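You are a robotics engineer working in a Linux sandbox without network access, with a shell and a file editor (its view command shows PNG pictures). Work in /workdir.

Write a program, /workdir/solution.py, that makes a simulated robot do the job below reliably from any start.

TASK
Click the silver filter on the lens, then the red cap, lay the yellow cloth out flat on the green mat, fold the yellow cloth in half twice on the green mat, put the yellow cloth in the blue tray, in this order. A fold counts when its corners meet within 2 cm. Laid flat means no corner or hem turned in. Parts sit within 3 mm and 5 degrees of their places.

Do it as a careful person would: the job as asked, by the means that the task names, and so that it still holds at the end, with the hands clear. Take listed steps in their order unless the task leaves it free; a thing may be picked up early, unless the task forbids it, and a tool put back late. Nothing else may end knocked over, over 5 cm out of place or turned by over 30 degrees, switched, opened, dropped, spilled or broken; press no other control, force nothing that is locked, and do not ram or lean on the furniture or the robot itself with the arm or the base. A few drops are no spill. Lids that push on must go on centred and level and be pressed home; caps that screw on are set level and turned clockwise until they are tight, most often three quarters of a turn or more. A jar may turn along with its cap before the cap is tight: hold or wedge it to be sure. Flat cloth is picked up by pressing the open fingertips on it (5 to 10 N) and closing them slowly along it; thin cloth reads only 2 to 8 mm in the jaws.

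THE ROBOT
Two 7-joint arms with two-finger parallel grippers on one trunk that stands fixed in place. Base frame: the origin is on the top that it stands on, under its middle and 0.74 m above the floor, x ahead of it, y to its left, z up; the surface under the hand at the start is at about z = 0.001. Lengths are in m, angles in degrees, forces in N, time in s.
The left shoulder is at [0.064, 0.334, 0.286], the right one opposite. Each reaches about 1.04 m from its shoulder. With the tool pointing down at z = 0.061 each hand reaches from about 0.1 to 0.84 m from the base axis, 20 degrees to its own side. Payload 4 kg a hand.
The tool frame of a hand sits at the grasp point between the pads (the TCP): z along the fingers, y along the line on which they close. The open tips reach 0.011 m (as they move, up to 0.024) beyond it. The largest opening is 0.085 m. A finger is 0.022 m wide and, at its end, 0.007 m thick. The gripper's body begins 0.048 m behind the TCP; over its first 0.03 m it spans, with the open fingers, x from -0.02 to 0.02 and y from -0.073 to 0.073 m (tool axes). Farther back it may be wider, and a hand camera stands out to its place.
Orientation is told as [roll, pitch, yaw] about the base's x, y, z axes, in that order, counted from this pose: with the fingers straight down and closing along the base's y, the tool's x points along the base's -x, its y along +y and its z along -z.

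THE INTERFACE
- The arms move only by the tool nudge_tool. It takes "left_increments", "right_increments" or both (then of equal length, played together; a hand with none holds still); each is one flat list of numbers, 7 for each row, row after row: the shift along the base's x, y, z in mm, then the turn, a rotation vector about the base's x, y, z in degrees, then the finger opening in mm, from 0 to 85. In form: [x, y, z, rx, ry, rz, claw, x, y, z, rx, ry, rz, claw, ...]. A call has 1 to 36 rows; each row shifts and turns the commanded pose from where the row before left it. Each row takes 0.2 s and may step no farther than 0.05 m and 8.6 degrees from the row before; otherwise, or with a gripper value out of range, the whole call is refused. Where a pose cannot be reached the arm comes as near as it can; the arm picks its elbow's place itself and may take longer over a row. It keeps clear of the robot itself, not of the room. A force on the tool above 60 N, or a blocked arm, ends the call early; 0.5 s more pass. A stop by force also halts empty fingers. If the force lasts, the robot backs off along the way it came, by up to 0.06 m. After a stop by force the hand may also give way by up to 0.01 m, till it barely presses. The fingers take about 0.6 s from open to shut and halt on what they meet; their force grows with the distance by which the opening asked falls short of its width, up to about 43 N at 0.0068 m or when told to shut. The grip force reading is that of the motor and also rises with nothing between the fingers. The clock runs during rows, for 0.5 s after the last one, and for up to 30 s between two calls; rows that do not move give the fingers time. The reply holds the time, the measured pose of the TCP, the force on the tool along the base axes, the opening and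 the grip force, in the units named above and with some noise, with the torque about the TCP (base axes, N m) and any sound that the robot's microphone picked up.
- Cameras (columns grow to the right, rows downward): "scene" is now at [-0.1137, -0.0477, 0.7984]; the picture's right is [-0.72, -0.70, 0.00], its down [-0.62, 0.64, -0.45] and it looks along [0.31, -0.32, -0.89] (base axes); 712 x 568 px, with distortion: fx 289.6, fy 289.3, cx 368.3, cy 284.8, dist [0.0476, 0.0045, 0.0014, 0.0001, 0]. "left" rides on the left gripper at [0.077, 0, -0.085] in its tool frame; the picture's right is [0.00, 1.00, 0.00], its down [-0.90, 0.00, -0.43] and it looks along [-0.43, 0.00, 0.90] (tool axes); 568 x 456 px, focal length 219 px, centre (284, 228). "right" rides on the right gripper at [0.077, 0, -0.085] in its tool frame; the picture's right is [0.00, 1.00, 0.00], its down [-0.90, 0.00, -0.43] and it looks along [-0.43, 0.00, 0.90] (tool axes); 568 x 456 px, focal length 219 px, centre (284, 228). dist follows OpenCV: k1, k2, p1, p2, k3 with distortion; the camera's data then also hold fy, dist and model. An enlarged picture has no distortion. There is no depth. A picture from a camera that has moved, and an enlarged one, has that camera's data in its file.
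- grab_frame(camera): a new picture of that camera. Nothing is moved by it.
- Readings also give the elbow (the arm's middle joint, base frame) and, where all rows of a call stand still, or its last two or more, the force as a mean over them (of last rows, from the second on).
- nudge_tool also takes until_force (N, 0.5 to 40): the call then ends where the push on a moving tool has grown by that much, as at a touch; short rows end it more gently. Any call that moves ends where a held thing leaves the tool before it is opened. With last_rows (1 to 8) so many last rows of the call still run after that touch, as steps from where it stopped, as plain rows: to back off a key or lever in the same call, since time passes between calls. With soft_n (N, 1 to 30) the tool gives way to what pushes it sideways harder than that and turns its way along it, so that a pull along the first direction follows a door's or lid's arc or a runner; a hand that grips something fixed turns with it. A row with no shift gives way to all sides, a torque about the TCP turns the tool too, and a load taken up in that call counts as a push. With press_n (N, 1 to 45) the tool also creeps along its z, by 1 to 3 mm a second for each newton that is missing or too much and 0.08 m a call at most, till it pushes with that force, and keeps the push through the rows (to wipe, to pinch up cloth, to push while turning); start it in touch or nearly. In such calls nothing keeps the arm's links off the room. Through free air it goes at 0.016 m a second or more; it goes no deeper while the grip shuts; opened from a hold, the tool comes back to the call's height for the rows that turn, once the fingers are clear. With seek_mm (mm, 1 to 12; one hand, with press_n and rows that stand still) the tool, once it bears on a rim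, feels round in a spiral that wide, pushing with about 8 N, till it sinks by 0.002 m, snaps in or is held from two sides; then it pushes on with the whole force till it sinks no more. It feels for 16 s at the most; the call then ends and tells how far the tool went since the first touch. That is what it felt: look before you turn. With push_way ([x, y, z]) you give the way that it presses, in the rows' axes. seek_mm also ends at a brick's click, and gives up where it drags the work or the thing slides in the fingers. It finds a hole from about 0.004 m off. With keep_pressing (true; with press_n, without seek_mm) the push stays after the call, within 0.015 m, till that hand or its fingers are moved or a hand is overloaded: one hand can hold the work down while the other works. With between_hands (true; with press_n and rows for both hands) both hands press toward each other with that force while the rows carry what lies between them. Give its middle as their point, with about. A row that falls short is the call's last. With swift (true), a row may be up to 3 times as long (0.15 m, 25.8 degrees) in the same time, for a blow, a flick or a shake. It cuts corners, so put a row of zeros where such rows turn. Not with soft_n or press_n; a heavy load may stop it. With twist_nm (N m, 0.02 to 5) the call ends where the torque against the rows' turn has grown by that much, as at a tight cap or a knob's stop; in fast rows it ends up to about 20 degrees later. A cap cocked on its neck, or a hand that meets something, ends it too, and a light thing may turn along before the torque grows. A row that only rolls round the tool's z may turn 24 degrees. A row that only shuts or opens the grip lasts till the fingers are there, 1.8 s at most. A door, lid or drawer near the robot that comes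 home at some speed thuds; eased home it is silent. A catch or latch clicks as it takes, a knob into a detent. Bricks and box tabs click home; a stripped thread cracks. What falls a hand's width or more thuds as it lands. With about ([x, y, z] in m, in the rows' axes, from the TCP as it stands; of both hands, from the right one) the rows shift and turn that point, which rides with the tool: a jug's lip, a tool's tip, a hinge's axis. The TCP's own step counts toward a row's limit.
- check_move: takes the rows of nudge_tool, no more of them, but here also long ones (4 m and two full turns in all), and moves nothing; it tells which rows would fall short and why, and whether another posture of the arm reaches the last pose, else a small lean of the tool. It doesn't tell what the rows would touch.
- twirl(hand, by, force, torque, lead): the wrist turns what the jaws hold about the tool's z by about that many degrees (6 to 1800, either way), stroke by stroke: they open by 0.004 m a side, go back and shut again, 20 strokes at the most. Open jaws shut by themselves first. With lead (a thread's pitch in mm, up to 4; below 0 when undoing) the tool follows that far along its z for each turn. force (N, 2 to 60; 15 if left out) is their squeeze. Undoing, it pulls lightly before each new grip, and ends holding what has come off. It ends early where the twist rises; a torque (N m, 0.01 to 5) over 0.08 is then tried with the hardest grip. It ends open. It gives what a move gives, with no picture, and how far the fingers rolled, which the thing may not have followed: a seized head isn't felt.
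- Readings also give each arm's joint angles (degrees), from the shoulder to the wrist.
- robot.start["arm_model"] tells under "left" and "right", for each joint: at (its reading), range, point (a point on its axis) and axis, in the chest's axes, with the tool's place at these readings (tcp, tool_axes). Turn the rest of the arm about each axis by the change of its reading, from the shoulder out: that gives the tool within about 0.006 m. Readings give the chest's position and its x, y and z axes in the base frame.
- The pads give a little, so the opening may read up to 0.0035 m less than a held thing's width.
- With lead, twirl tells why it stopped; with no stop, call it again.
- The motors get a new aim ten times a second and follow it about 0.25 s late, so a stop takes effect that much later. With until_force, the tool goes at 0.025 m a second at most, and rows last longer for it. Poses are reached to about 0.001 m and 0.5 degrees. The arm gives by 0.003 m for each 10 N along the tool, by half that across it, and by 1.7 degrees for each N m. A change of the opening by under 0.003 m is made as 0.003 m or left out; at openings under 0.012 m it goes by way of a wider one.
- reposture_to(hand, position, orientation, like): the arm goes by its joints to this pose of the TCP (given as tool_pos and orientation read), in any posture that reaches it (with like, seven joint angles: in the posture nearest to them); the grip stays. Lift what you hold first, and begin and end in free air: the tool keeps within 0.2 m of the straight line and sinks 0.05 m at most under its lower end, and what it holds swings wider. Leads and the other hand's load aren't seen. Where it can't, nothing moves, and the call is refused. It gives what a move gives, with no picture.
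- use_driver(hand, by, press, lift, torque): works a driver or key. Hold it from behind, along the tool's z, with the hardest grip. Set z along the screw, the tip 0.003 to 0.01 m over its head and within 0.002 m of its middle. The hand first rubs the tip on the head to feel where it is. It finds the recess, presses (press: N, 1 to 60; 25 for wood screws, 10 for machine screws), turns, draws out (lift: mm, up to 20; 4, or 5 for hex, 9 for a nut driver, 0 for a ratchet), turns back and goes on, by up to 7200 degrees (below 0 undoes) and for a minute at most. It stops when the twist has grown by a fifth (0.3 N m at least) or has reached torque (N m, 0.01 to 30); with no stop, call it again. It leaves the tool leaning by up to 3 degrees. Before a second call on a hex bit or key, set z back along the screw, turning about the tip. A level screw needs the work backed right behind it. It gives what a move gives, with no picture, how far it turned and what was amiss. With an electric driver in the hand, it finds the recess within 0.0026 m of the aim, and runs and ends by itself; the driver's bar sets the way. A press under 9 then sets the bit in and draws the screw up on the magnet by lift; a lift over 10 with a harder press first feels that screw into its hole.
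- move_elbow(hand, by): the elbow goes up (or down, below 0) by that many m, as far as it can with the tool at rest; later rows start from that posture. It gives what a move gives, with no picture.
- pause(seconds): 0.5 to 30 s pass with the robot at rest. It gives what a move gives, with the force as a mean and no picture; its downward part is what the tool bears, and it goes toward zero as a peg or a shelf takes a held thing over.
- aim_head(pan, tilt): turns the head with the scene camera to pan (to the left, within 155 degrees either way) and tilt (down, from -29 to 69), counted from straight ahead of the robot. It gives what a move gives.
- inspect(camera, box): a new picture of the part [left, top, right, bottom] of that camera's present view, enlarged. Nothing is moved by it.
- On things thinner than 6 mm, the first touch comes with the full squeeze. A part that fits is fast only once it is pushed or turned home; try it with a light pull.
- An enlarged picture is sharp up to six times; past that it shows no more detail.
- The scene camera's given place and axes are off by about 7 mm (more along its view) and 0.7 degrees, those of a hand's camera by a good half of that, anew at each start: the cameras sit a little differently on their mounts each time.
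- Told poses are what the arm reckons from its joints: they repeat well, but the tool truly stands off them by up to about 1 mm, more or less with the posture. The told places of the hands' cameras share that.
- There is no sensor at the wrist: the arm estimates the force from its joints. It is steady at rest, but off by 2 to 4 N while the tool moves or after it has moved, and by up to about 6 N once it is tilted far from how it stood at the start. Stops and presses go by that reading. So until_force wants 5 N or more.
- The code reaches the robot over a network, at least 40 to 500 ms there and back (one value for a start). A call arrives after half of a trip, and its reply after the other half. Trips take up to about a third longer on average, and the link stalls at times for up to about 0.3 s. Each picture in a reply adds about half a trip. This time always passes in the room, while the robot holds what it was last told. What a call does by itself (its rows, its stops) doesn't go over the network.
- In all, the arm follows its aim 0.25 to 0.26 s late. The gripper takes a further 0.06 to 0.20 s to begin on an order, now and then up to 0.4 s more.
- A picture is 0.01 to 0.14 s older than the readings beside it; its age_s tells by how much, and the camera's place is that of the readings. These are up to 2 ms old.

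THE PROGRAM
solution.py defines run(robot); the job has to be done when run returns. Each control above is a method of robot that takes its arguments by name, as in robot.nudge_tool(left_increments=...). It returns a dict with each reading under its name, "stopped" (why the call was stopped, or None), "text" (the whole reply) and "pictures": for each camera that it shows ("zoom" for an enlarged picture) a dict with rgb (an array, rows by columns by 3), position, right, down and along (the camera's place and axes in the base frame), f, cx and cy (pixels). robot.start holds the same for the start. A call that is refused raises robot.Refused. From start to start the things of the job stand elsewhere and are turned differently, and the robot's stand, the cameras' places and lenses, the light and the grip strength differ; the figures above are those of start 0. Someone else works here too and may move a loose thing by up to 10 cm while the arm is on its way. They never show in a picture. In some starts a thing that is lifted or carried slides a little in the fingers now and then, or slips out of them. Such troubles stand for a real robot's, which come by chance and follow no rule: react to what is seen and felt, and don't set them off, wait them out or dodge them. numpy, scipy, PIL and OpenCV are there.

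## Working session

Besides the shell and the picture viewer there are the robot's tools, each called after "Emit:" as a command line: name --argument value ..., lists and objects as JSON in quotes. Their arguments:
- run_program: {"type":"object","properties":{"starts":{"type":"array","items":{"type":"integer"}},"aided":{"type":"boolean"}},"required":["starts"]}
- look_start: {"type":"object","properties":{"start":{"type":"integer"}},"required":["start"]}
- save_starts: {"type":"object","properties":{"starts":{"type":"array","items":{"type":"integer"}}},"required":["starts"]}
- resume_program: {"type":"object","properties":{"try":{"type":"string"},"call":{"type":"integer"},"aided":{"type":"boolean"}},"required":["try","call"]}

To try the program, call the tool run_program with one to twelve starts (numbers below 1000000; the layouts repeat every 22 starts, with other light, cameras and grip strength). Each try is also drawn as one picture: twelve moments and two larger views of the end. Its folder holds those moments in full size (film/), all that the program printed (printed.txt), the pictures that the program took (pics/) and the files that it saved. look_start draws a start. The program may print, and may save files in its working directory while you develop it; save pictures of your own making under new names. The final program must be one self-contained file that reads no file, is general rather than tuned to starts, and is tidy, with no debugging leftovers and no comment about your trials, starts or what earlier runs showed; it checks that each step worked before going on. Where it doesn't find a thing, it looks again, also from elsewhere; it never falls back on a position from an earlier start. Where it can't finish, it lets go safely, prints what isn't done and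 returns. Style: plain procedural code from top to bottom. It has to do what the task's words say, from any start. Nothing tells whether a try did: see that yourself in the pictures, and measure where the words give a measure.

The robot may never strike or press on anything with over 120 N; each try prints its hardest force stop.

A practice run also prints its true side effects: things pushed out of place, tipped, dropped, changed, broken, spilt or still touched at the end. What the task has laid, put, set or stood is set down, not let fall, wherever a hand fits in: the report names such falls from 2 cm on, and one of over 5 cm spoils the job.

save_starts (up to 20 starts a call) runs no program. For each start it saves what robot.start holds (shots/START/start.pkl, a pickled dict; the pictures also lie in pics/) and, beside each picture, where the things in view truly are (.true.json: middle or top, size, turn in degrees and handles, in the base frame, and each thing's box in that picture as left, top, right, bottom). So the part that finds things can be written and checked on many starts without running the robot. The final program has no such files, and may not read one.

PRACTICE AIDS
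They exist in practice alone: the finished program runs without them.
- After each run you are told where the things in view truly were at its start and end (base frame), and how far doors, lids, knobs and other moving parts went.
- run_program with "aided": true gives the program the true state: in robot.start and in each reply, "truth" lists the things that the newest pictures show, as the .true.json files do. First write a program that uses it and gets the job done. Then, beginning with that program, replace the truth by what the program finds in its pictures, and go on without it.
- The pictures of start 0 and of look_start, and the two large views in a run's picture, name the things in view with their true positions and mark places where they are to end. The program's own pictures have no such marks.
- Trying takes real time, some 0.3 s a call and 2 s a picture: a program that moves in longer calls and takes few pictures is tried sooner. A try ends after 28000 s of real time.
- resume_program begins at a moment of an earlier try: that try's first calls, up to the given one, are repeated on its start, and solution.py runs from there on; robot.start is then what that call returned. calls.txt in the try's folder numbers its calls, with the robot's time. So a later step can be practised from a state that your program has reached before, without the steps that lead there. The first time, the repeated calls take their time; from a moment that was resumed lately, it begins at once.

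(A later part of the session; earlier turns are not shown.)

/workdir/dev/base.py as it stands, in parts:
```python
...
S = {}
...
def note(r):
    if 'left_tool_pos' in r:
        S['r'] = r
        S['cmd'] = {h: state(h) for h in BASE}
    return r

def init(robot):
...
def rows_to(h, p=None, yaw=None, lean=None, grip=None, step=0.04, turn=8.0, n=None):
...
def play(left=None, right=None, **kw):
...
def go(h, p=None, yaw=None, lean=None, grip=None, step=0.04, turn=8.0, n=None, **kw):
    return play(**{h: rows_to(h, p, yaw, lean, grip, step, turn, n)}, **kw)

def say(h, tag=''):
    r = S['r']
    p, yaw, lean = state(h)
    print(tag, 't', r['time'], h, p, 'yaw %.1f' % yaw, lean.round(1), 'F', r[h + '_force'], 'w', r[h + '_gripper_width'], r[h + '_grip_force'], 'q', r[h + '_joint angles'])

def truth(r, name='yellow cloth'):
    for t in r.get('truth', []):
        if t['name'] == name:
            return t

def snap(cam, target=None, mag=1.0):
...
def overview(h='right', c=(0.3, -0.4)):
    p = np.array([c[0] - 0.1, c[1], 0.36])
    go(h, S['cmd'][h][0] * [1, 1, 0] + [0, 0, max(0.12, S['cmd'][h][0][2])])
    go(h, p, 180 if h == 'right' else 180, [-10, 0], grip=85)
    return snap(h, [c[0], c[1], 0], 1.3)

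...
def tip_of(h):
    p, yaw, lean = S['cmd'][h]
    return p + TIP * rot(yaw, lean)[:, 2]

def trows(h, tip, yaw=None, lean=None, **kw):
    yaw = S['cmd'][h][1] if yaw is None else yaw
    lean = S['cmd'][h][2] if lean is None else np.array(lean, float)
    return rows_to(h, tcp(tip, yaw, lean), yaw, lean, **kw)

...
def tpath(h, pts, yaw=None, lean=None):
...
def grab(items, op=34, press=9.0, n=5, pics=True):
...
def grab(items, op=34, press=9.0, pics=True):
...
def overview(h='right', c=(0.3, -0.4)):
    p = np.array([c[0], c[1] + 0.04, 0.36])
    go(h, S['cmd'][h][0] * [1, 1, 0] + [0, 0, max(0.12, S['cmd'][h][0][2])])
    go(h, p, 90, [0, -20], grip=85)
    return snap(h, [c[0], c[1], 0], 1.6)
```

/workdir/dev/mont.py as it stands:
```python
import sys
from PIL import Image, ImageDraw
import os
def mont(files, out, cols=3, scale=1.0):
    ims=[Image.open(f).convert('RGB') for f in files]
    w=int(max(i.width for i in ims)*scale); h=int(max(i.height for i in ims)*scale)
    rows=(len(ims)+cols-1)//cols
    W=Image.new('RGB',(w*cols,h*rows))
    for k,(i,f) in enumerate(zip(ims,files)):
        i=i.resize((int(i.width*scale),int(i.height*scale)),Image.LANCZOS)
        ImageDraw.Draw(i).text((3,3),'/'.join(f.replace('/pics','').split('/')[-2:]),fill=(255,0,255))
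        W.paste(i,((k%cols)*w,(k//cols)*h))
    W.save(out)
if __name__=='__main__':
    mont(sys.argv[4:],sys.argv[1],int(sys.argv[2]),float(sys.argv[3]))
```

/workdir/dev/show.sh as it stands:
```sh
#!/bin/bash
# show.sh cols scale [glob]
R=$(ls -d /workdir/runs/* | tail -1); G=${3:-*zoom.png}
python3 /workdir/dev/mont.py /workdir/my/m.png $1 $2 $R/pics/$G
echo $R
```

Emit:
run_program --starts '[0]' --aided true

```text
start 0: the program ran to its end; ended at 52 s after 246 calls; force stops 0; side effects: none; picture: runs/015_start0/film.png
truly, at the start (base frame, m): zoom lens middle [0.356, -0.072, 0.033], turned 12.0 degrees; silver filter middle [0.258, -0.094, 0.011], turned -125.0 degrees; red cap middle [0.036, -0.14, 0.008], turned 4.0 degrees; yellow cloth middle [0.236, -0.431, 0.012], its own corners [[0.076, -0.447, 0.014], [0.157, -0.63, 0.003], [0.346, -0.377, 0.003], [0.374, -0.277, 0.01]], 43% lying open; green mat top [0.228, -0.43, 0.002], turned 90.0 degrees; lens tray top [0.14, -0.83, 0.004], turned -93.0 degrees; dust blower middle [0.568, -0.37, 0.063], turned 90.0 degrees; white stock carton middle [0.558, -0.6, 0.038], turned -84.0 degrees; dusting brush middle [0.548, -0.481, 0.004], turned -65.0 degrees; white stock carton middle [0.57, -0.678, 0.038], turned -93.0 degrees; white stock carton middle [0.563, -0.24, 0.03], turned -86.0 degrees; white stock carton middle [0.558, -0.756, 0.038], turned -88.0 degrees
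truly, at the end (base frame, m): zoom lens middle [0.356, -0.072, 0.033], turned 12.0 degrees; silver filter middle [0.258, -0.094, 0.011], turned -125.0 degrees; red cap middle [0.036, -0.14, 0.008], turned 4.0 degrees; yellow cloth middle [0.236, -0.431, 0.012], its own corners [[0.076, -0.447, 0.014], [0.157, -0.63, 0.003], [0.346, -0.377, 0.003], [0.374, -0.277, 0.01]], 43% lying open; green mat top [0.228, -0.43, 0.002], turned 90.0 degrees; lens tray top [0.14, -0.83, 0.004], turned -93.0 degrees; wiring chart middle [0.517, 0.315, 0.133], turned -90.0 degrees; dust blower middle [0.568, -0.37, 0.063], turned 90.0 degrees; white stock carton middle [0.558, -0.6, 0.038], turned -84.0 degrees; dusting brush middle [0.548, -0.481, 0.004], turned -65.0 degrees; white stock carton middle [0.57, -0.678, 0.038], turned -93.0 degrees; white stock carton middle [0.563, -0.24, 0.03], turned -86.0 degrees; blue patch plug middle [0.138, 0.095, 0.008], turned -25.0 degrees; green patch plug middle [0.103, 0.12, 0.008], turned -25.0 degrees; white stock carton middle [0.558, -0.756, 0.038], turned -88.0 degrees
:OK -10:OK 0:-- 10:-- 20:-- 30:--
right hand would fall short: row 4 (row 4: joint 4 at its end (1 is at the shoulder); short by 0.011 m and 0.0 degrees; no clear posture reaches the last pose from here; it does with the tool turned by [0.0, -15.0, 0.0] degrees about the base axes)
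right hand would fall short: row 3, 4 (row 3: joint 4 at its end (1 is at the shoulder); short by 0.046 m and 3.0 degrees; no clear posture reaches the last pose from here; it does with the tool turned by [-21.0, -21.0, 0.0] degrees about the base axes)
(0.01, -0.11) 135  -30:-- -20:-- -10:OK 0:-- 10:-- 20:-- 30:--
right hand would fall short: row 4 (row 4: the arm would meet the robot's body; short by 0.028 m and 0.0 degrees; no clear posture reaches the last pose from here)
(0.01, -0.11) 180  -30:-- -20:-- -10:OK 0:-- 10:-- 20:-- 30:OK
(0.01, -0.11) 225  -30:-- -20:-- -10:-- 0:-- 10:OK 20:OK 30:--
(0.01, -0.11) 270  -30:-- -20:-- -10:-- 0:-- 10:-- 20:-- 30:--
(0.01, -0.11) 315  -30:-- -20:-- -10:-- 0:OK 10:-- 20:-- 30:--
(0.01, -0.11) 360  -30:OK -20:-- -10:-- 0:-- 10:OK 20:OK 30:--
(0.01, -0.11) 405  -30:-- -20:OK -10:OK 0:-- 10:-- 20:-- 30:--
(0.063, -0.083) 135  -30:-- -20:-- -10:OK 0:OK 10:-- 20:-- 30:--
(0.063, -0.083) 180  -30:-- -20:-- -10:OK 0:OK 10:OK 20:OK 30:OK
(0.063, -0.083) 225  -30:-- -20:-- -10:-- 0:-- 10:-- 20:-- 30:--
(0.063, -0.083) 270  -30:-- -20:-- -10:-- 0:OK 10:OK 20:OK 30:--
(0.063, -0.083) 315  -30:-- -20:-- -10:-- 0:-- 10:-- 20:-- 30:--
(0.063, -0.083) 360  -30:OK -20:OK -10:OK 0:OK 10:OK 20:-- 30:--
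(0.063, -0.083) 405  -30:-- -20:-- -10:-- 0:-- 10:-- 20:-- 30:--
(0.03, -0.094) 135  -30:-- -20:-- -10:OK 0:OK 10:-- 20:-- 30:--
(0.03, -0.094) 180  -30:-- -20:-- -10:-- 0:-- 10:-- 20:-- 30:--
(0.03, -0.094) 225  -30:-- -20:-- -10:-- 0:-- 10:-- 20:-- 30:--
(0.03, -0.094) 270  -30:-- -20:-- -10:-- 0:OK 10:-- 20:-- 30:--
(0.03, -0.094) 315  -30:-- -20:-- -10:-- 0:-- 10:-- 20:-- 30:--
(0.03, -0.094) 360  -30:-- -20:-- -10:-- 0:-- 10:-- 20:-- 30:--
(0.03, -0.094) 405  -30:-- -20:-- -10:-- 0:-- 10:-- 20:-- 30:--
(0.011, -0.098) 135  -30:-- -20:-- -10:OK 0:OK 10:-- 20:-- 30:--
(0.011, -0.098) 180  -30:-- -20:-- -10:-- 0:-- 10:-- 20:-- 30:--
(0.011, -0.098) 225  -30:-- -20:-- -10:-- 0:OK 10:OK 20:-- 30:--
(0.011, -0.098) 270  -30:-- -20:-- -10:-- 0:-- 10:-- 20:-- 30:--
(0.011, -0.098) 315  -30:-- -20:-- -10:-- 0:OK 10:-- 20:-- 30:--
(0.011, -0.098) 360  -30:-- -20:-- -10:-- 0:-- 10:-- 20:-- 30:--
(0.011, -0.098) 405  -30:-- -20:-- -10:OK 0:OK 10:-- 20:-- 30:--
```

```bash
cd /workdir && head -12 runs/015_start0/printed.txt | cut -c1-250; cat > dev/p2.py <<'E'
def show(r):
    print('     ', [l for l in r['text'].split('\n') if not l.startswith(('time', 'left_', 'right_', 'chest', 'head', 'left joints', 'right joints'))])

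def run(robot):
    init(robot)
    h = 'right'
    F = np.array(truth(robot.start, 'silver filter')['centre']); L = np.array(truth(robot.start, 'zoom lens')['centre']); C = np.array(truth(robot.start, 'red cap')['centre'])
    go('left', [0.35, 0.3, 0.3])
    yaw = 180
    go(h, [F[0] - 0.05, F[1], 0.082], yaw, [0, 0], grip=85); snap(h); snap(h, [F[0], F[1], 0.02], 2.5)
    go(h, [L[0] - 0.05, L[1], 0.126]); snap(h); snap(h, [L[0], L[1], 0.066], 2.5)
    go(h, [F[0], F[1], 0.126], grip=66)
    go(h, [F[0], F[1], 0.025]); say(h)
    play(right=rows_to(h, grip=0) * 2); say(h); snap(h)
    go(h, [F[0], F[1], 0.14]);
    go(h, [L[0] - 0.05, L[1], 0.126]); snap(h); r = snap(h, [L[0], L[1], 0.066], 2.5); print(truth(r, 'silver filter'))
    go(h, [L[0] + 0.002, L[1], 0.126]); go(h, [L[0] + 0.002, L[1], 0.097])
    for i in range(22):
        r = go(h, S['cmd'][h][0] - [0, 0, 0.0015]); show(r); r = note(robot.pause(seconds=0.5)); print('down', r[h + '_tool_pos'], r[h + '_orientation'], r[h + '_force'], r[h + '_moment'], r[h + '_gripper_width'])
        if r[h + '_force'][2] > 30: break
    r = snap(h); print(truth(r, 'silver filter'), truth(r, 'zoom lens'))
    go(h, S['cmd'][h][0] + [0, 0, 0.012]); r = note(robot.pause(seconds=0.5)); say(h)
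    r = snap(h); print(truth(r, 'silver filter'), truth(r, 'zoom lens'))
    go(h, S['cmd'][h][0] - [0, 0, 0.02], step=0.003, until_force=6); say(h)
    play(right=rows_to(h, grip=70) * 2)
    go(h, S['cmd'][h][0] + [0, 0, 0.06])
    go(h, [L[0] - 0.05, L[1], 0.146]); r = snap(h, [L[0], L[1], 0.08], 2.5); print(truth(r, 'silver filter'), truth(r, 'zoom lens'))
    snap('scene', L, 6)
E
cat dev/base.py dev/p2.py > solution.py
```

```text
right hand would fall short: row 4 (row 4: joint 4, 7 at its end (1 is at the shoulder); short by 0.086 m and 0.0 degrees; no clear posture reaches the last pose from here; it does with the tool turned by [-11.0, -11.0, 0.0] degrees about the base ax
right hand would fall short: row 3, 4 (row 3: joint 4 at its end (1 is at the shoulder); short by 0.071 m and 5.0 degrees; no clear posture reaches the last pose from here; it does with the tool turned by [-21.0, -21.0, 0.0] degrees about the base ax
(0.036, -0.14) 135  -30:-- -20:OK -10:OK 0:-- 10:-- 20:-- 30:--
right hand would fall short: row 4 (row 4: joint 4 at its end (1 is at the shoulder); short by 0.093 m and 0.0 degrees; no clear posture reaches the last pose from here; it does with the tool turned by [-11.0, -11.0, 0.0] degrees about the base axes)
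right hand would fall short: row 4 (row 4: joint 4 at its end (1 is at the shoulder); short by 0.091 m and 0.0 degrees; no clear posture reaches the last pose from here; it does with the tool turned by [-10.0, -11.0, 4.0] degrees about the base axes)
(0.036, -0.14) 180  -30:OK -20:OK -10:-- 0:-- 10:-- 20:-- 30:--
right hand would fall short: row 5 (row 5: joint 4 at its end (1 is at the shoulder); short by 0.093 m and 0.0 degrees; no clear posture reaches the last pose from here; it does with the tool turned by [-11.0, -11.0, 0.0] degrees about the base axes)
(0.036, -0.14) 225  -30:-- -20:-- -10:-- 0:-- 10:OK 20:OK 30:OK
right hand would fall short: row 5 (row 5: joint 4 at its end (1 is at the shoulder); short by 0.093 m and 0.0 degrees; no clear posture reaches the last pose from here; it does with the tool turned by [-11.0, -11.0, 0.0] degrees about the base axes)
right hand would fall short: row 5 (row 5: the arm would meet the robot's body; short by 0.013 m and 0.0 degrees; no clear posture reaches the last pose from here; it does with the tool turned by [0.0, 14.0, -5.0] degrees about the base axes)
(0.036, -0.14) 270  -30:-- -20:-- -10:-- 0:-- 10:OK 20:-- 30:--
right hand would fall short: row 6 (row 6: joint 4 at its end (1 is at the shoulder); short by 0.093 m and 0.0 degrees; no clear posture reaches the last pose from here; it does with the tool turned by [-11.0, 11.0, 0.0] degrees about the base axes)
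```

Emit:
run_program --starts '[0]' --aided true

```text
start 0: the program ran to its end; ended at 74 s after 72 calls; force stops 0; side effects: none; picture: runs/016_start0/film.png
truly, at the start (base frame, m): zoom lens middle [0.356, -0.072, 0.033], turned 12.0 degrees; silver filter middle [0.258, -0.094, 0.011], turned -125.0 degrees; red cap middle [0.036, -0.14, 0.008], turned 4.0 degrees; yellow cloth middle [0.236, -0.431, 0.012], its own corners [[0.076, -0.447, 0.014], [0.157, -0.63, 0.003], [0.346, -0.377, 0.003], [0.374, -0.277, 0.01]], 43% lying open; green mat top [0.228, -0.43, 0.002], turned 90.0 degrees; lens tray top [0.14, -0.83, 0.004], turned -93.0 degrees; dust blower middle [0.568, -0.37, 0.063], turned 90.0 degrees; white stock carton middle [0.558, -0.6, 0.038], turned -84.0 degrees; dusting brush middle [0.548, -0.481, 0.004], turned -65.0 degrees; white stock carton middle [0.57, -0.678, 0.038], turned -93.0 degrees; white stock carton middle [0.563, -0.24, 0.03], turned -86.0 degrees; white stock carton middle [0.558, -0.756, 0.038], turned -88.0 degrees
truly, at the end (base frame, m): zoom lens middle [0.357, -0.072, 0.033], turned 13.0 degrees; silver filter middle [0.357, -0.072, 0.067], turned -124.0 degrees; red cap middle [0.036, -0.14, 0.008], turned 4.0 degrees; yellow cloth middle [0.236, -0.431, 0.012], its own corners [[0.076, -0.447, 0.014], [0.157, -0.63, 0.003], [0.346, -0.377, 0.003], [0.374, -0.277, 0.01]], 43% lying open; green mat top [0.228, -0.43, 0.002], turned 90.0 degrees; lens tray top [0.14, -0.83, 0.004], turned -93.0 degrees; wiring chart middle [0.517, 0.315, 0.133], turned -90.0 degrees; blue patch plug middle [0.138, 0.095, 0.008], turned -25.0 degrees; green patch plug middle [0.103, 0.12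, 0.008], turned -25.0 degrees; yellow patch plug middle [0.068, 0.075, 0.008], turned -25.0 degrees; white stock carton middle [0.563, -0.24, 0.03], turned -86.0 degrees; white patch plug middle [0.033, 0.13, 0.008], turned -25.0 degrees; red patch plug middle [-0.002, 0.085, 0.008], turned -25.0 degrees; dust blower middle [0.568, -0.37, 0.063], turned 90.0 degrees
68, 0.06] 0.0493
      []
down [0.3578, -0.0707, 0.0816] [-0.2, 0.1, 179.9] [-6.4, -3.0, 16.5] [0.11, -0.69, 0.06] 0.0493
   ! 52.2 ['heard: snap']
      ['heard: snap']
down [0.3575, -0.071, 0.0807] [-0.2, 0.1, 179.9] [-8.1, -3.0, 18.7] [-0.02, -0.78, 0.06] 0.0493
      []
down [0.3576, -0.0709, 0.0807] [-0.2, 0.1, 179.9] [-8.0, -2.8, 20.5] [-0.07, -0.75, 0.05] 0.0493
      []
down [0.358, -0.0707, 0.0797] [-0.2, 0.2, 179.8] [-9.0, -3.5, 22.5] [-0.05, -0.85, 0.01] 0.0493
      []
down [0.3584, -0.0706, 0.0787] [-0.2, 0.2, 179.9] [-8.1, -4.1, 23.3] [0.01, -0.73, 0.05] 0.0493
      []
down [0.3586, -0.0705, 0.0781] [-0.2, 0.2, 179.9] [-8.7, -4.7, 24.9] [0.07, -0.74, 0.04] 0.0493
      []
down [0.3587, -0.0704, 0.077] [-0.3, 0.3, 179.9] [-7.7, -4.1, 25.9] [0.07, -0.68, 0.06] 0.0493
      []
down [0.3591, -0.0706, 0.0761] [-0.3, 0.3, 179.9] [-7.4, -4.7, 26.9] [0.09, -0.65, 0.06] 0.0493
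   cloth [[0.076, -0.447, 0.014], [0.157, -0.63, 0.003], [0.346, -0.377, 0.003], [0.374, -0.277, 0.01]] 0.43 top 0.03
{'name': 'silver filter', 'centre': [0.359, -0.07, 0.067], 'size': [0.05, 0.05, 0.022], 'yaw': -125.0, 'tilt': 0, 'foot_top_z': [0.056, 0.078]} {'name': 'zoom lens', 'centre': [0.359, -0.07, 0.033], 'size': [0.046, 0.046, 0.066], 'yaw': 13.0, 'tilt': 0, 'foot_top_z': [0.0, 0.066]}
 t 68.4 right [ 0.3578 -0.0718  0.0765] yaw 179.9 [0.  0.1] F [-3.4, -2.2, 1.5] w 0.0493 42.6 q [42.4, 31.1, 2.4, 114.9, -2.3, 34.0, -38.5]
   cloth [[0.076, -0.447, 0.014], [0.157, -0.63, 0.003], [0.346, -0.377, 0.003], [0.374, -0.277, 0.01]] 0.43 top 0.03
{'name': 'silver filter', 'centre': [0.357, -0.072, 0.067], 'size': [0.05, 0.05, 0.022], 'yaw': -124.0, 'tilt': 1, 'foot_top_z': [0.056, 0.079]} {'name': 'zoom lens', 'centre': [0.357, -0.072, 0.033], 'size': [0.046, 0.046, 0.066], 'yaw': 13.0, 'tilt': 1, 'foot_top_z': [0.0, 0.066]}
 t 69.8 right [ 0.3577 -0.0719  0.0766] yaw 179.9 [-0.3 -0.2] F [-3.2, -1.2, 1.1] w 0.0493 43.0 q [42.5, 31.2, 2.5, 114.5, -2.3, 34.7, -38.6]
   cloth [[0.076, -0.447, 0.014], [0.157, -0.63, 0.003], [0.346, -0.377, 0.003], [0.374, -0.277, 0.01]] 0.43 top 0.03
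{'name': 'silver filter', 'centre': [0.357, -0.072, 0.067], 'size': [0.05, 0.05, 0.022], 'yaw': -124.0, 'tilt': 0, 'foot_top_z': [0.056, 0.078]} {'name': 'zoom lens', 'centre': [0.357, -0.072, 0.033], 'size': [0.046, 0.046, 0.066], 'yaw': 13.0, 'tilt': 0, 'foot_top_z': [0.0, 0.066]}
   cloth [[0.076, -0.447, 0.014], [0.157, -0.63, 0.003], [0.346, -0.377, 0.003], [0.374, -0.277, 0.01]] 0.43 top 0.03
```

```bash
cd /workdir && grep -v '^      \[\]' runs/016_start0/printed.txt | grep -v cloth | cut -c1-200 | head -24; dev/show.sh 3 0.8
```

```text
 t 13.1 right [ 0.2574 -0.0934  0.0244] yaw 179.8 [-0.3 -0.1] F [-1.1, -1.5, -1.3] w 0.066 0.0 q [50.2, 33.1, 0.7, 132.2, -2.3, 14.9, -47.5]
 t 14.6 right [ 0.2575 -0.0935  0.0247] yaw 179.8 [-0.3  0. ] F [-1.2, -1.7, -0.3] w 0.0493 42.9 q [50.2, 33.1, 0.7, 132.3, -2.4, 14.8, -47.5]
{'name': 'silver filter', 'centre': [0.306, -0.072, 0.113], 'size': [0.05, 0.05, 0.022], 'yaw': -125.0, 'tilt': 0, 'foot_top_z': [0.101, 0.124]}
down [0.3577, -0.0716, 0.0956] [-0.1, -0.1, 179.9] [-3.6, -2.2, -0.8] [0.22, -0.52, 0.06] 0.0493
down [0.3576, -0.0717, 0.0944] [-0.1, -0.1, 179.9] [-3.1, -1.9, -0.4] [0.18, -0.47, 0.06] 0.0493
down [0.3575, -0.0715, 0.0923] [-0.1, -0.1, 179.9] [-4.4, -2.5, 0.6] [0.19, -0.71, 0.03] 0.0493
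down [0.3575, -0.0713, 0.091] [-0.1, -0.1, 179.9] [-3.5, -0.5, 1.5] [-0.1, -0.6, 0.07] 0.0493
down [0.3576, -0.0716, 0.0896] [-0.1, -0.1, 179.9] [-2.4, -1.4, 0.6] [-0.01, -0.44, 0.08] 0.0493
down [0.357, -0.0716, 0.0886] [0.0, -0.2, 179.9] [-2.4, -2.6, 4.7] [0.01, -0.14, 0.04] 0.0493
down [0.357, -0.0717, 0.0866] [-0.1, -0.1, 179.9] [-2.6, -2.0, 1.6] [0.04, -0.38, 0.03] 0.0493
down [0.3573, -0.0712, 0.0849] [-0.1, -0.1, 179.9] [-3.8, -2.3, 2.8] [0.2, -0.59, 0.03] 0.0493
down [0.3575, -0.0714, 0.0835] [-0.1, -0.1, 179.9] [-3.6, -1.2, 0.8] [0.06, -0.56, 0.05] 0.0493
down [0.3574, -0.0712, 0.082] [-0.1, -0.1, 179.9] [-4.5, -1.4, 0.0] [0.15, -0.71, 0.06] 0.0493
down [0.3574, -0.0711, 0.0818] [-0.1, 0.0, 179.9] [-4.6, -1.7, 3.0] [0.18, -0.73, 0.07] 0.0493
down [0.3575, -0.071, 0.0818] [-0.1, 0.0, 179.9] [-5.7, -2.4, 7.8] [0.17, -0.74, 0.06] 0.0493
down [0.3576, -0.0709, 0.0817] [-0.1, 0.0, 179.9] [-6.0, -2.9, 10.1] [0.16, -0.72, 0.06] 0.0493
down [0.3577, -0.0707, 0.0816] [-0.1, 0.0, 179.9] [-6.7, -3.7, 14.7] [0.15, -0.68, 0.06] 0.0493
down [0.3578, -0.0707, 0.0816] [-0.2, 0.1, 179.9] [-6.4, -3.0, 16.5] [0.11, -0.69, 0.06] 0.0493
   ! 52.2 ['heard: snap']
      ['heard: snap']
down [0.3575, -0.071, 0.0807] [-0.2, 0.1, 179.9] [-8.1, -3.0, 18.7] [-0.02, -0.78, 0.06] 0.0493
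down [0.3576, -0.0709, 0.0807] [-0.2, 0.1, 179.9] [-8.0, -2.8, 20.5] [-0.07, -0.75, 0.05] 0.0493
down [0.358, -0.0707, 0.0797] [-0.2, 0.2, 179.8] [-9.0, -3.5, 22.5] [-0.05, -0.85, 0.01] 0.0493
down [0.3584, -0.0706, 0.0787] [-0.2, 0.2, 179.9] [-8.1, -4.1, 23.3] [0.01, -0.73, 0.05] 0.0493
/workdir/runs/016_start0
```

View /workdir/my/m.png

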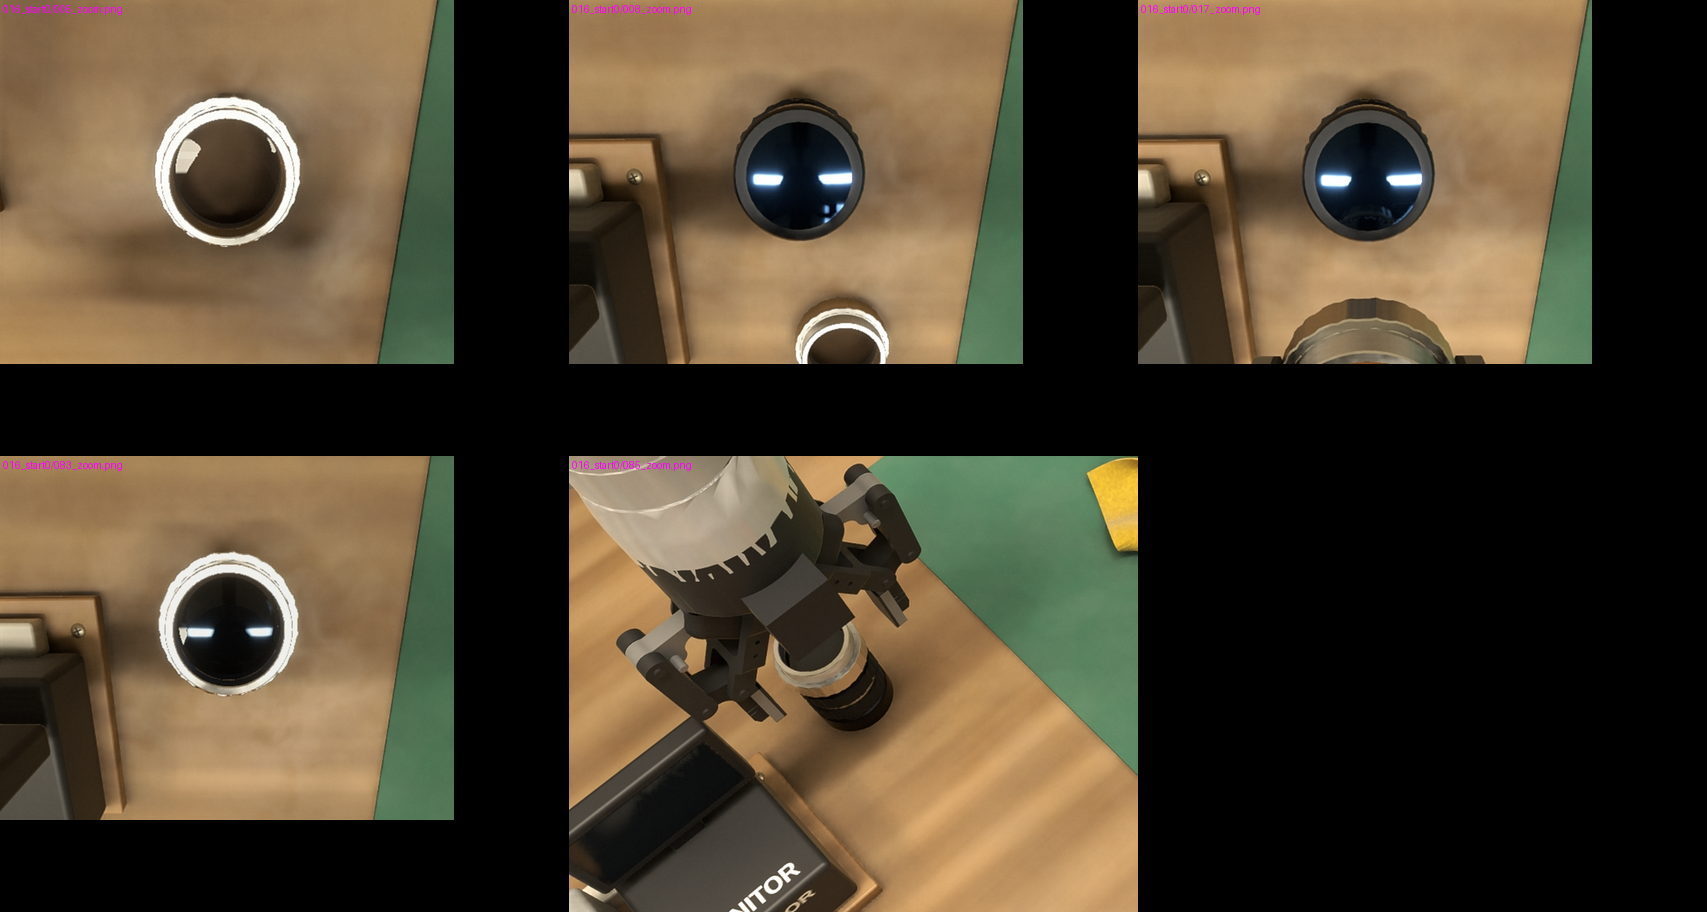

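```bash
cd /workdir && cat >> dev/base.py <<'E'


def corners():
    r = S['robot'].grab_frame(camera='scene')
    t = truth(r)
    print('   cloth', t['own_corners'], t['lies_open'], 'top', t['top_z'])
    return np.array(t['own_corners'])[:, :2]

def ang(v):
    return np.degrees(np.arctan2(v[1], v[0]))

def arc(a, b, top, n, z1=0.014):
    a = np.array(a, float); b = np.array(b, float)
    out = []
    for i in range(1, n + 1):
        s = i / n
        p = a + (b - a) * s
        p[2] = a[2] + (z1 - a[2]) * s + top * min(1, 1.15 * (1 - abs(2 * s - 1)))
        out.append(p)
    return out
E
cat > dev/e9.py <<'E'
def run(robot):
    init(robot)
    C = corners()
    u = (C[1] + C[2] - C[0] - C[3]); u /= np.linalg.norm(u); v = np.array([-u[1], u[0]]); a = ang(u)
    grab({'right': (C[0] + 0.012 * u + 0.013 * v, a + 90, a), 'left': (C[3] + 0.012 * u - 0.013 * v, a + 90, a)})
    pr, pl = tip_of('right'), tip_of('left')
    er, el = np.array([*(C[1] - 0.025 * u + 0.013 * v), 0]), np.array([*(C[2] - 0.025 * u - 0.013 * v), 0])
    R, L = arc(pr, er, 0.13, 26), arc(pl, el, 0.13, 26)
    play(right=tpath('right', R[:13], None, [0, 0]), left=tpath('left', L[:13], None, [0, 0]))
    corners(); snap('scene', [0.3, -0.37, 0.1], 2.5); snap('right', R[12], 2); snap('left', L[12], 2)
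    play(right=tpath('right', R[13:], None, [0, 0]), left=tpath('left', L[13:], None, [0, 0]))
    snap('scene', [0.3, -0.37, 0.0], 2.5)
    snap('right', er, 2); snap('left', el, 2)
    play(right=rows_to('right', grip=50) * 3, left=rows_to('left', grip=50) * 3)
    corners()
    play(right=trows('right', er + [0, 0, 0.08], step=0.02), left=trows('left', el + [0, 0, 0.08], step=0.02))
    snap('right', er, 2); snap('left', el, 2)
    go('left', [0.3, 0, 0.25])
    overview(c=(0.33, -0.37))
E
cat dev/base.py dev/e9.py > solution.py
```

```text
(no output)
```

Emit:
resume_program --try "runs/012_start0" --call 53 --aided true

```text
start 0: the program ran to its end; ended at 138 s after 28 calls; force stops 0; side effects: none; picture: runs/017_start0/film.png
truly, at the start (base frame, m): zoom lens middle [0.356, -0.072, 0.033], turned 12.0 degrees; silver filter middle [0.258, -0.094, 0.011], turned -125.0 degrees; red cap middle [0.036, -0.14, 0.008], turned 4.0 degrees; yellow cloth middle [0.236, -0.431, 0.012], its own corners [[0.076, -0.447, 0.014], [0.157, -0.63, 0.003], [0.346, -0.377, 0.003], [0.374, -0.277, 0.01]], 43% lying open; green mat top [0.228, -0.43, 0.002], turned 90.0 degrees; lens tray top [0.14, -0.83, 0.004], turned -93.0 degrees; dust blower middle [0.568, -0.37, 0.063], turned 90.0 degrees; white stock carton middle [0.558, -0.6, 0.038], turned -84.0 degrees; dusting brush middle [0.548, -0.481, 0.004], turned -65.0 degrees; white stock carton middle [0.57, -0.678, 0.038], turned -93.0 degrees; white stock carton middle [0.563, -0.24, 0.03], turned -86.0 degrees; white stock carton middle [0.558, -0.756, 0.038], turned -88.0 degrees
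truly, at the end (base frame, m): zoom lens middle [0.356, -0.072, 0.033], turned 12.0 degrees; silver filter middle [0.258, -0.094, 0.011], turned -125.0 degrees; red cap middle [0.036, -0.14, 0.008], turned 4.0 degrees; yellow cloth middle [0.396, -0.372, 0.005], its own corners [[0.482, -0.54, 0.015], [0.473, -0.539, 0.003], [0.484, -0.197, 0.003], [0.465, -0.201, 0.022]], 52% lying open; green mat top [0.228, -0.43, 0.002], turned 90.0 degrees; lens tray top [0.14, -0.83, 0.004], turned -93.0 degrees; blue patch plug middle [0.138, 0.095, 0.008], turned -25.0 degrees; green patch plug middle [0.103, 0.12, 0.008], turned -25.0 degrees; yellow patch plug middle [0.068, 0.075, 0.008], turned -25.0 degrees; white patch plug middle [0.033, 0.13, 0.008], turned -25.0 degrees; red patch plug middle [-0.002, 0.085, 0.008], turned -25.0 degrees; dust blower middle [0.568, -0.37, 0.063], turned 90.0 degrees; white stock carton middle [0.563, -0.24, 0.03], turned -86.0 degrees; wiring chart middle [0.517, 0.315, 0.133], turned -90.0 degrees; dusting brush middle [0.548, -0.481, 0.004], turned -65.0 degrees
   cloth [[0.135, -0.557, 0.01], [0.476, -0.538, 0.003], [0.478, -0.193, 0.003], [0.137, -0.205, 0.005]] 0.98 top 0.014
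pinch t 112.7 right [ 0.1621 -0.5461  0.0284] yaw 92.1 [-0.4  6.9] F [-7.8, -0.1, 10.3] w 0.0027 5.1 q [-59.6, 31.4, 11.0, 138.9, -25.4, 18.4, 6.1]
   M [-0.22, -0.48, 0.01]
   cloth [[0.163, -0.556, 0.014], [0.473, -0.538, 0.003], [0.479, -0.195, 0.003], [0.134, -0.208, 0.005]] 0.98 top 0.014
pinch t 117.7 left [ 0.1624 -0.2199  0.0277] yaw 93.1 [-0.2 -0.1] F [-4.1, 0.5, 8.6] w 0.0037 7.3 q [84.8, 51.2, 10.1, 81.8, -11.0, 47.8, 15.9]
   M [-0.07, -0.08, -0.07]
   cloth [[0.162, -0.556, 0.014], [0.473, -0.538, 0.003], [0.479, -0.195, 0.003], [0.161, -0.209, 0.004]] 0.96 top 0.018
   cloth [[0.307, -0.546, 0.15], [0.473, -0.538, 0.003], [0.479, -0.195, 0.003], [0.31, -0.2, 0.133]] 0.59 top 0.15
   cloth [[0.307, -0.546, 0.15], [0.473, -0.538, 0.003], [0.479, -0.195, 0.003], [0.31, -0.2, 0.133]] 0.59 top 0.15
   cloth [[0.307, -0.546, 0.15], [0.473, -0.538, 0.003], [0.479, -0.195, 0.003], [0.31, -0.2, 0.134]] 0.59 top 0.15
   cloth [[0.307, -0.546, 0.15], [0.473, -0.538, 0.003], [0.479, -0.195, 0.003], [0.31, -0.2, 0.134]] 0.59 top 0.15
   cloth [[0.45, -0.538, 0.024], [0.473, -0.539, 0.003], [0.484, -0.197, 0.004], [0.452, -0.196, 0.014]] 0.5 top 0.034
   cloth [[0.45, -0.538, 0.024], [0.473, -0.539, 0.003], [0.484, -0.197, 0.004], [0.452, -0.196, 0.014]] 0.5 top 0.034
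   cloth [[0.45, -0.538, 0.024], [0.473, -0.539, 0.003], [0.484, -0.197, 0.004], [0.452, -0.196, 0.014]] 0.5 top 0.034
   cloth [[0.476, -0.539, 0.023], [0.473, -0.539, 0.003], [0.484, -0.197, 0.003], [0.465, -0.201, 0.022]] 0.52 top 0.023
   cloth [[0.482, -0.54, 0.015], [0.473, -0.539, 0.003], [0.484, -0.197, 0.003], [0.465, -0.201, 0.022]] 0.52 top 0.022
   cloth [[0.482, -0.54, 0.015], [0.473, -0.539, 0.003], [0.484, -0.197, 0.003], [0.465, -0.201, 0.022]] 0.52 top 0.022
   cloth [[0.482, -0.54, 0.015], [0.473, -0.539, 0.003], [0.484, -0.197, 0.003], [0.465, -0.201, 0.022]] 0.52 top 0.022
```

```bash
cd /workdir && dev/show.sh 4 0.6
```

```text
/workdir/runs/017_start0
```

View /workdir/my/m.png

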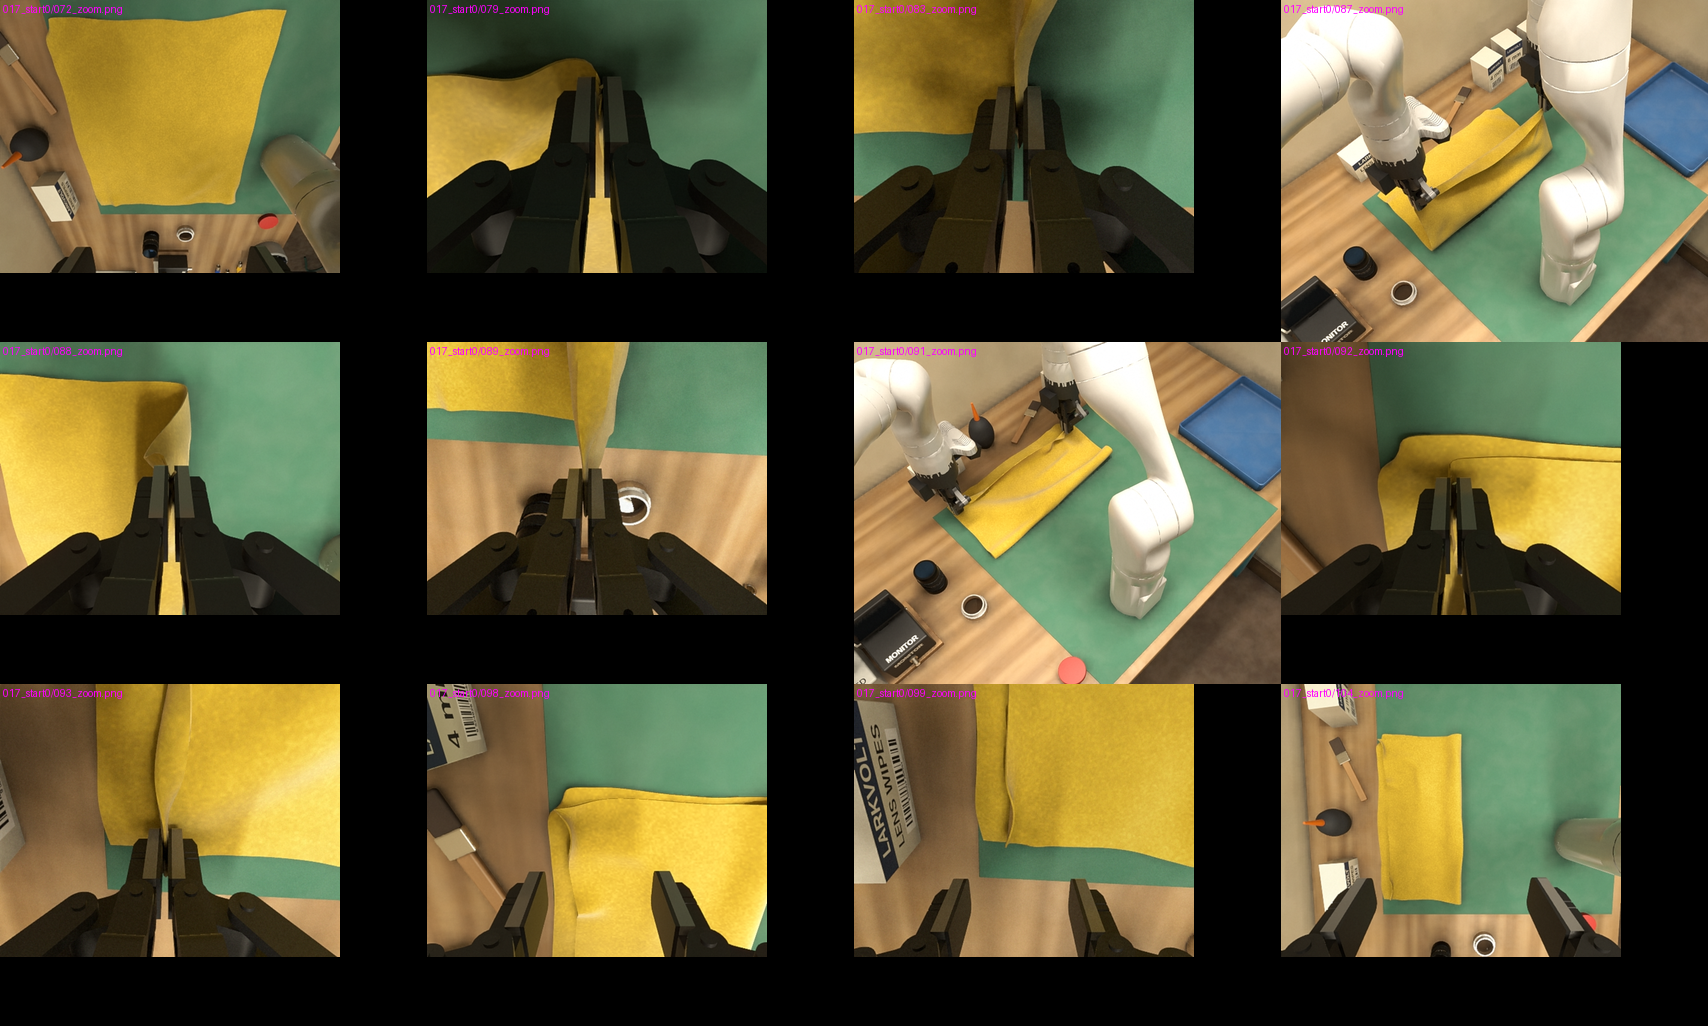

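```bash
cd /workdir && R=runs/017_start0/pics; python3 dev/mont.py my/m.png 3 1.1 $R/098_zoom.png $R/099_zoom.png $R/104_zoom.png $R/087_zoom.png $R/091_zoom.png $R/079_zoom.png
```

```text
(no output)
```

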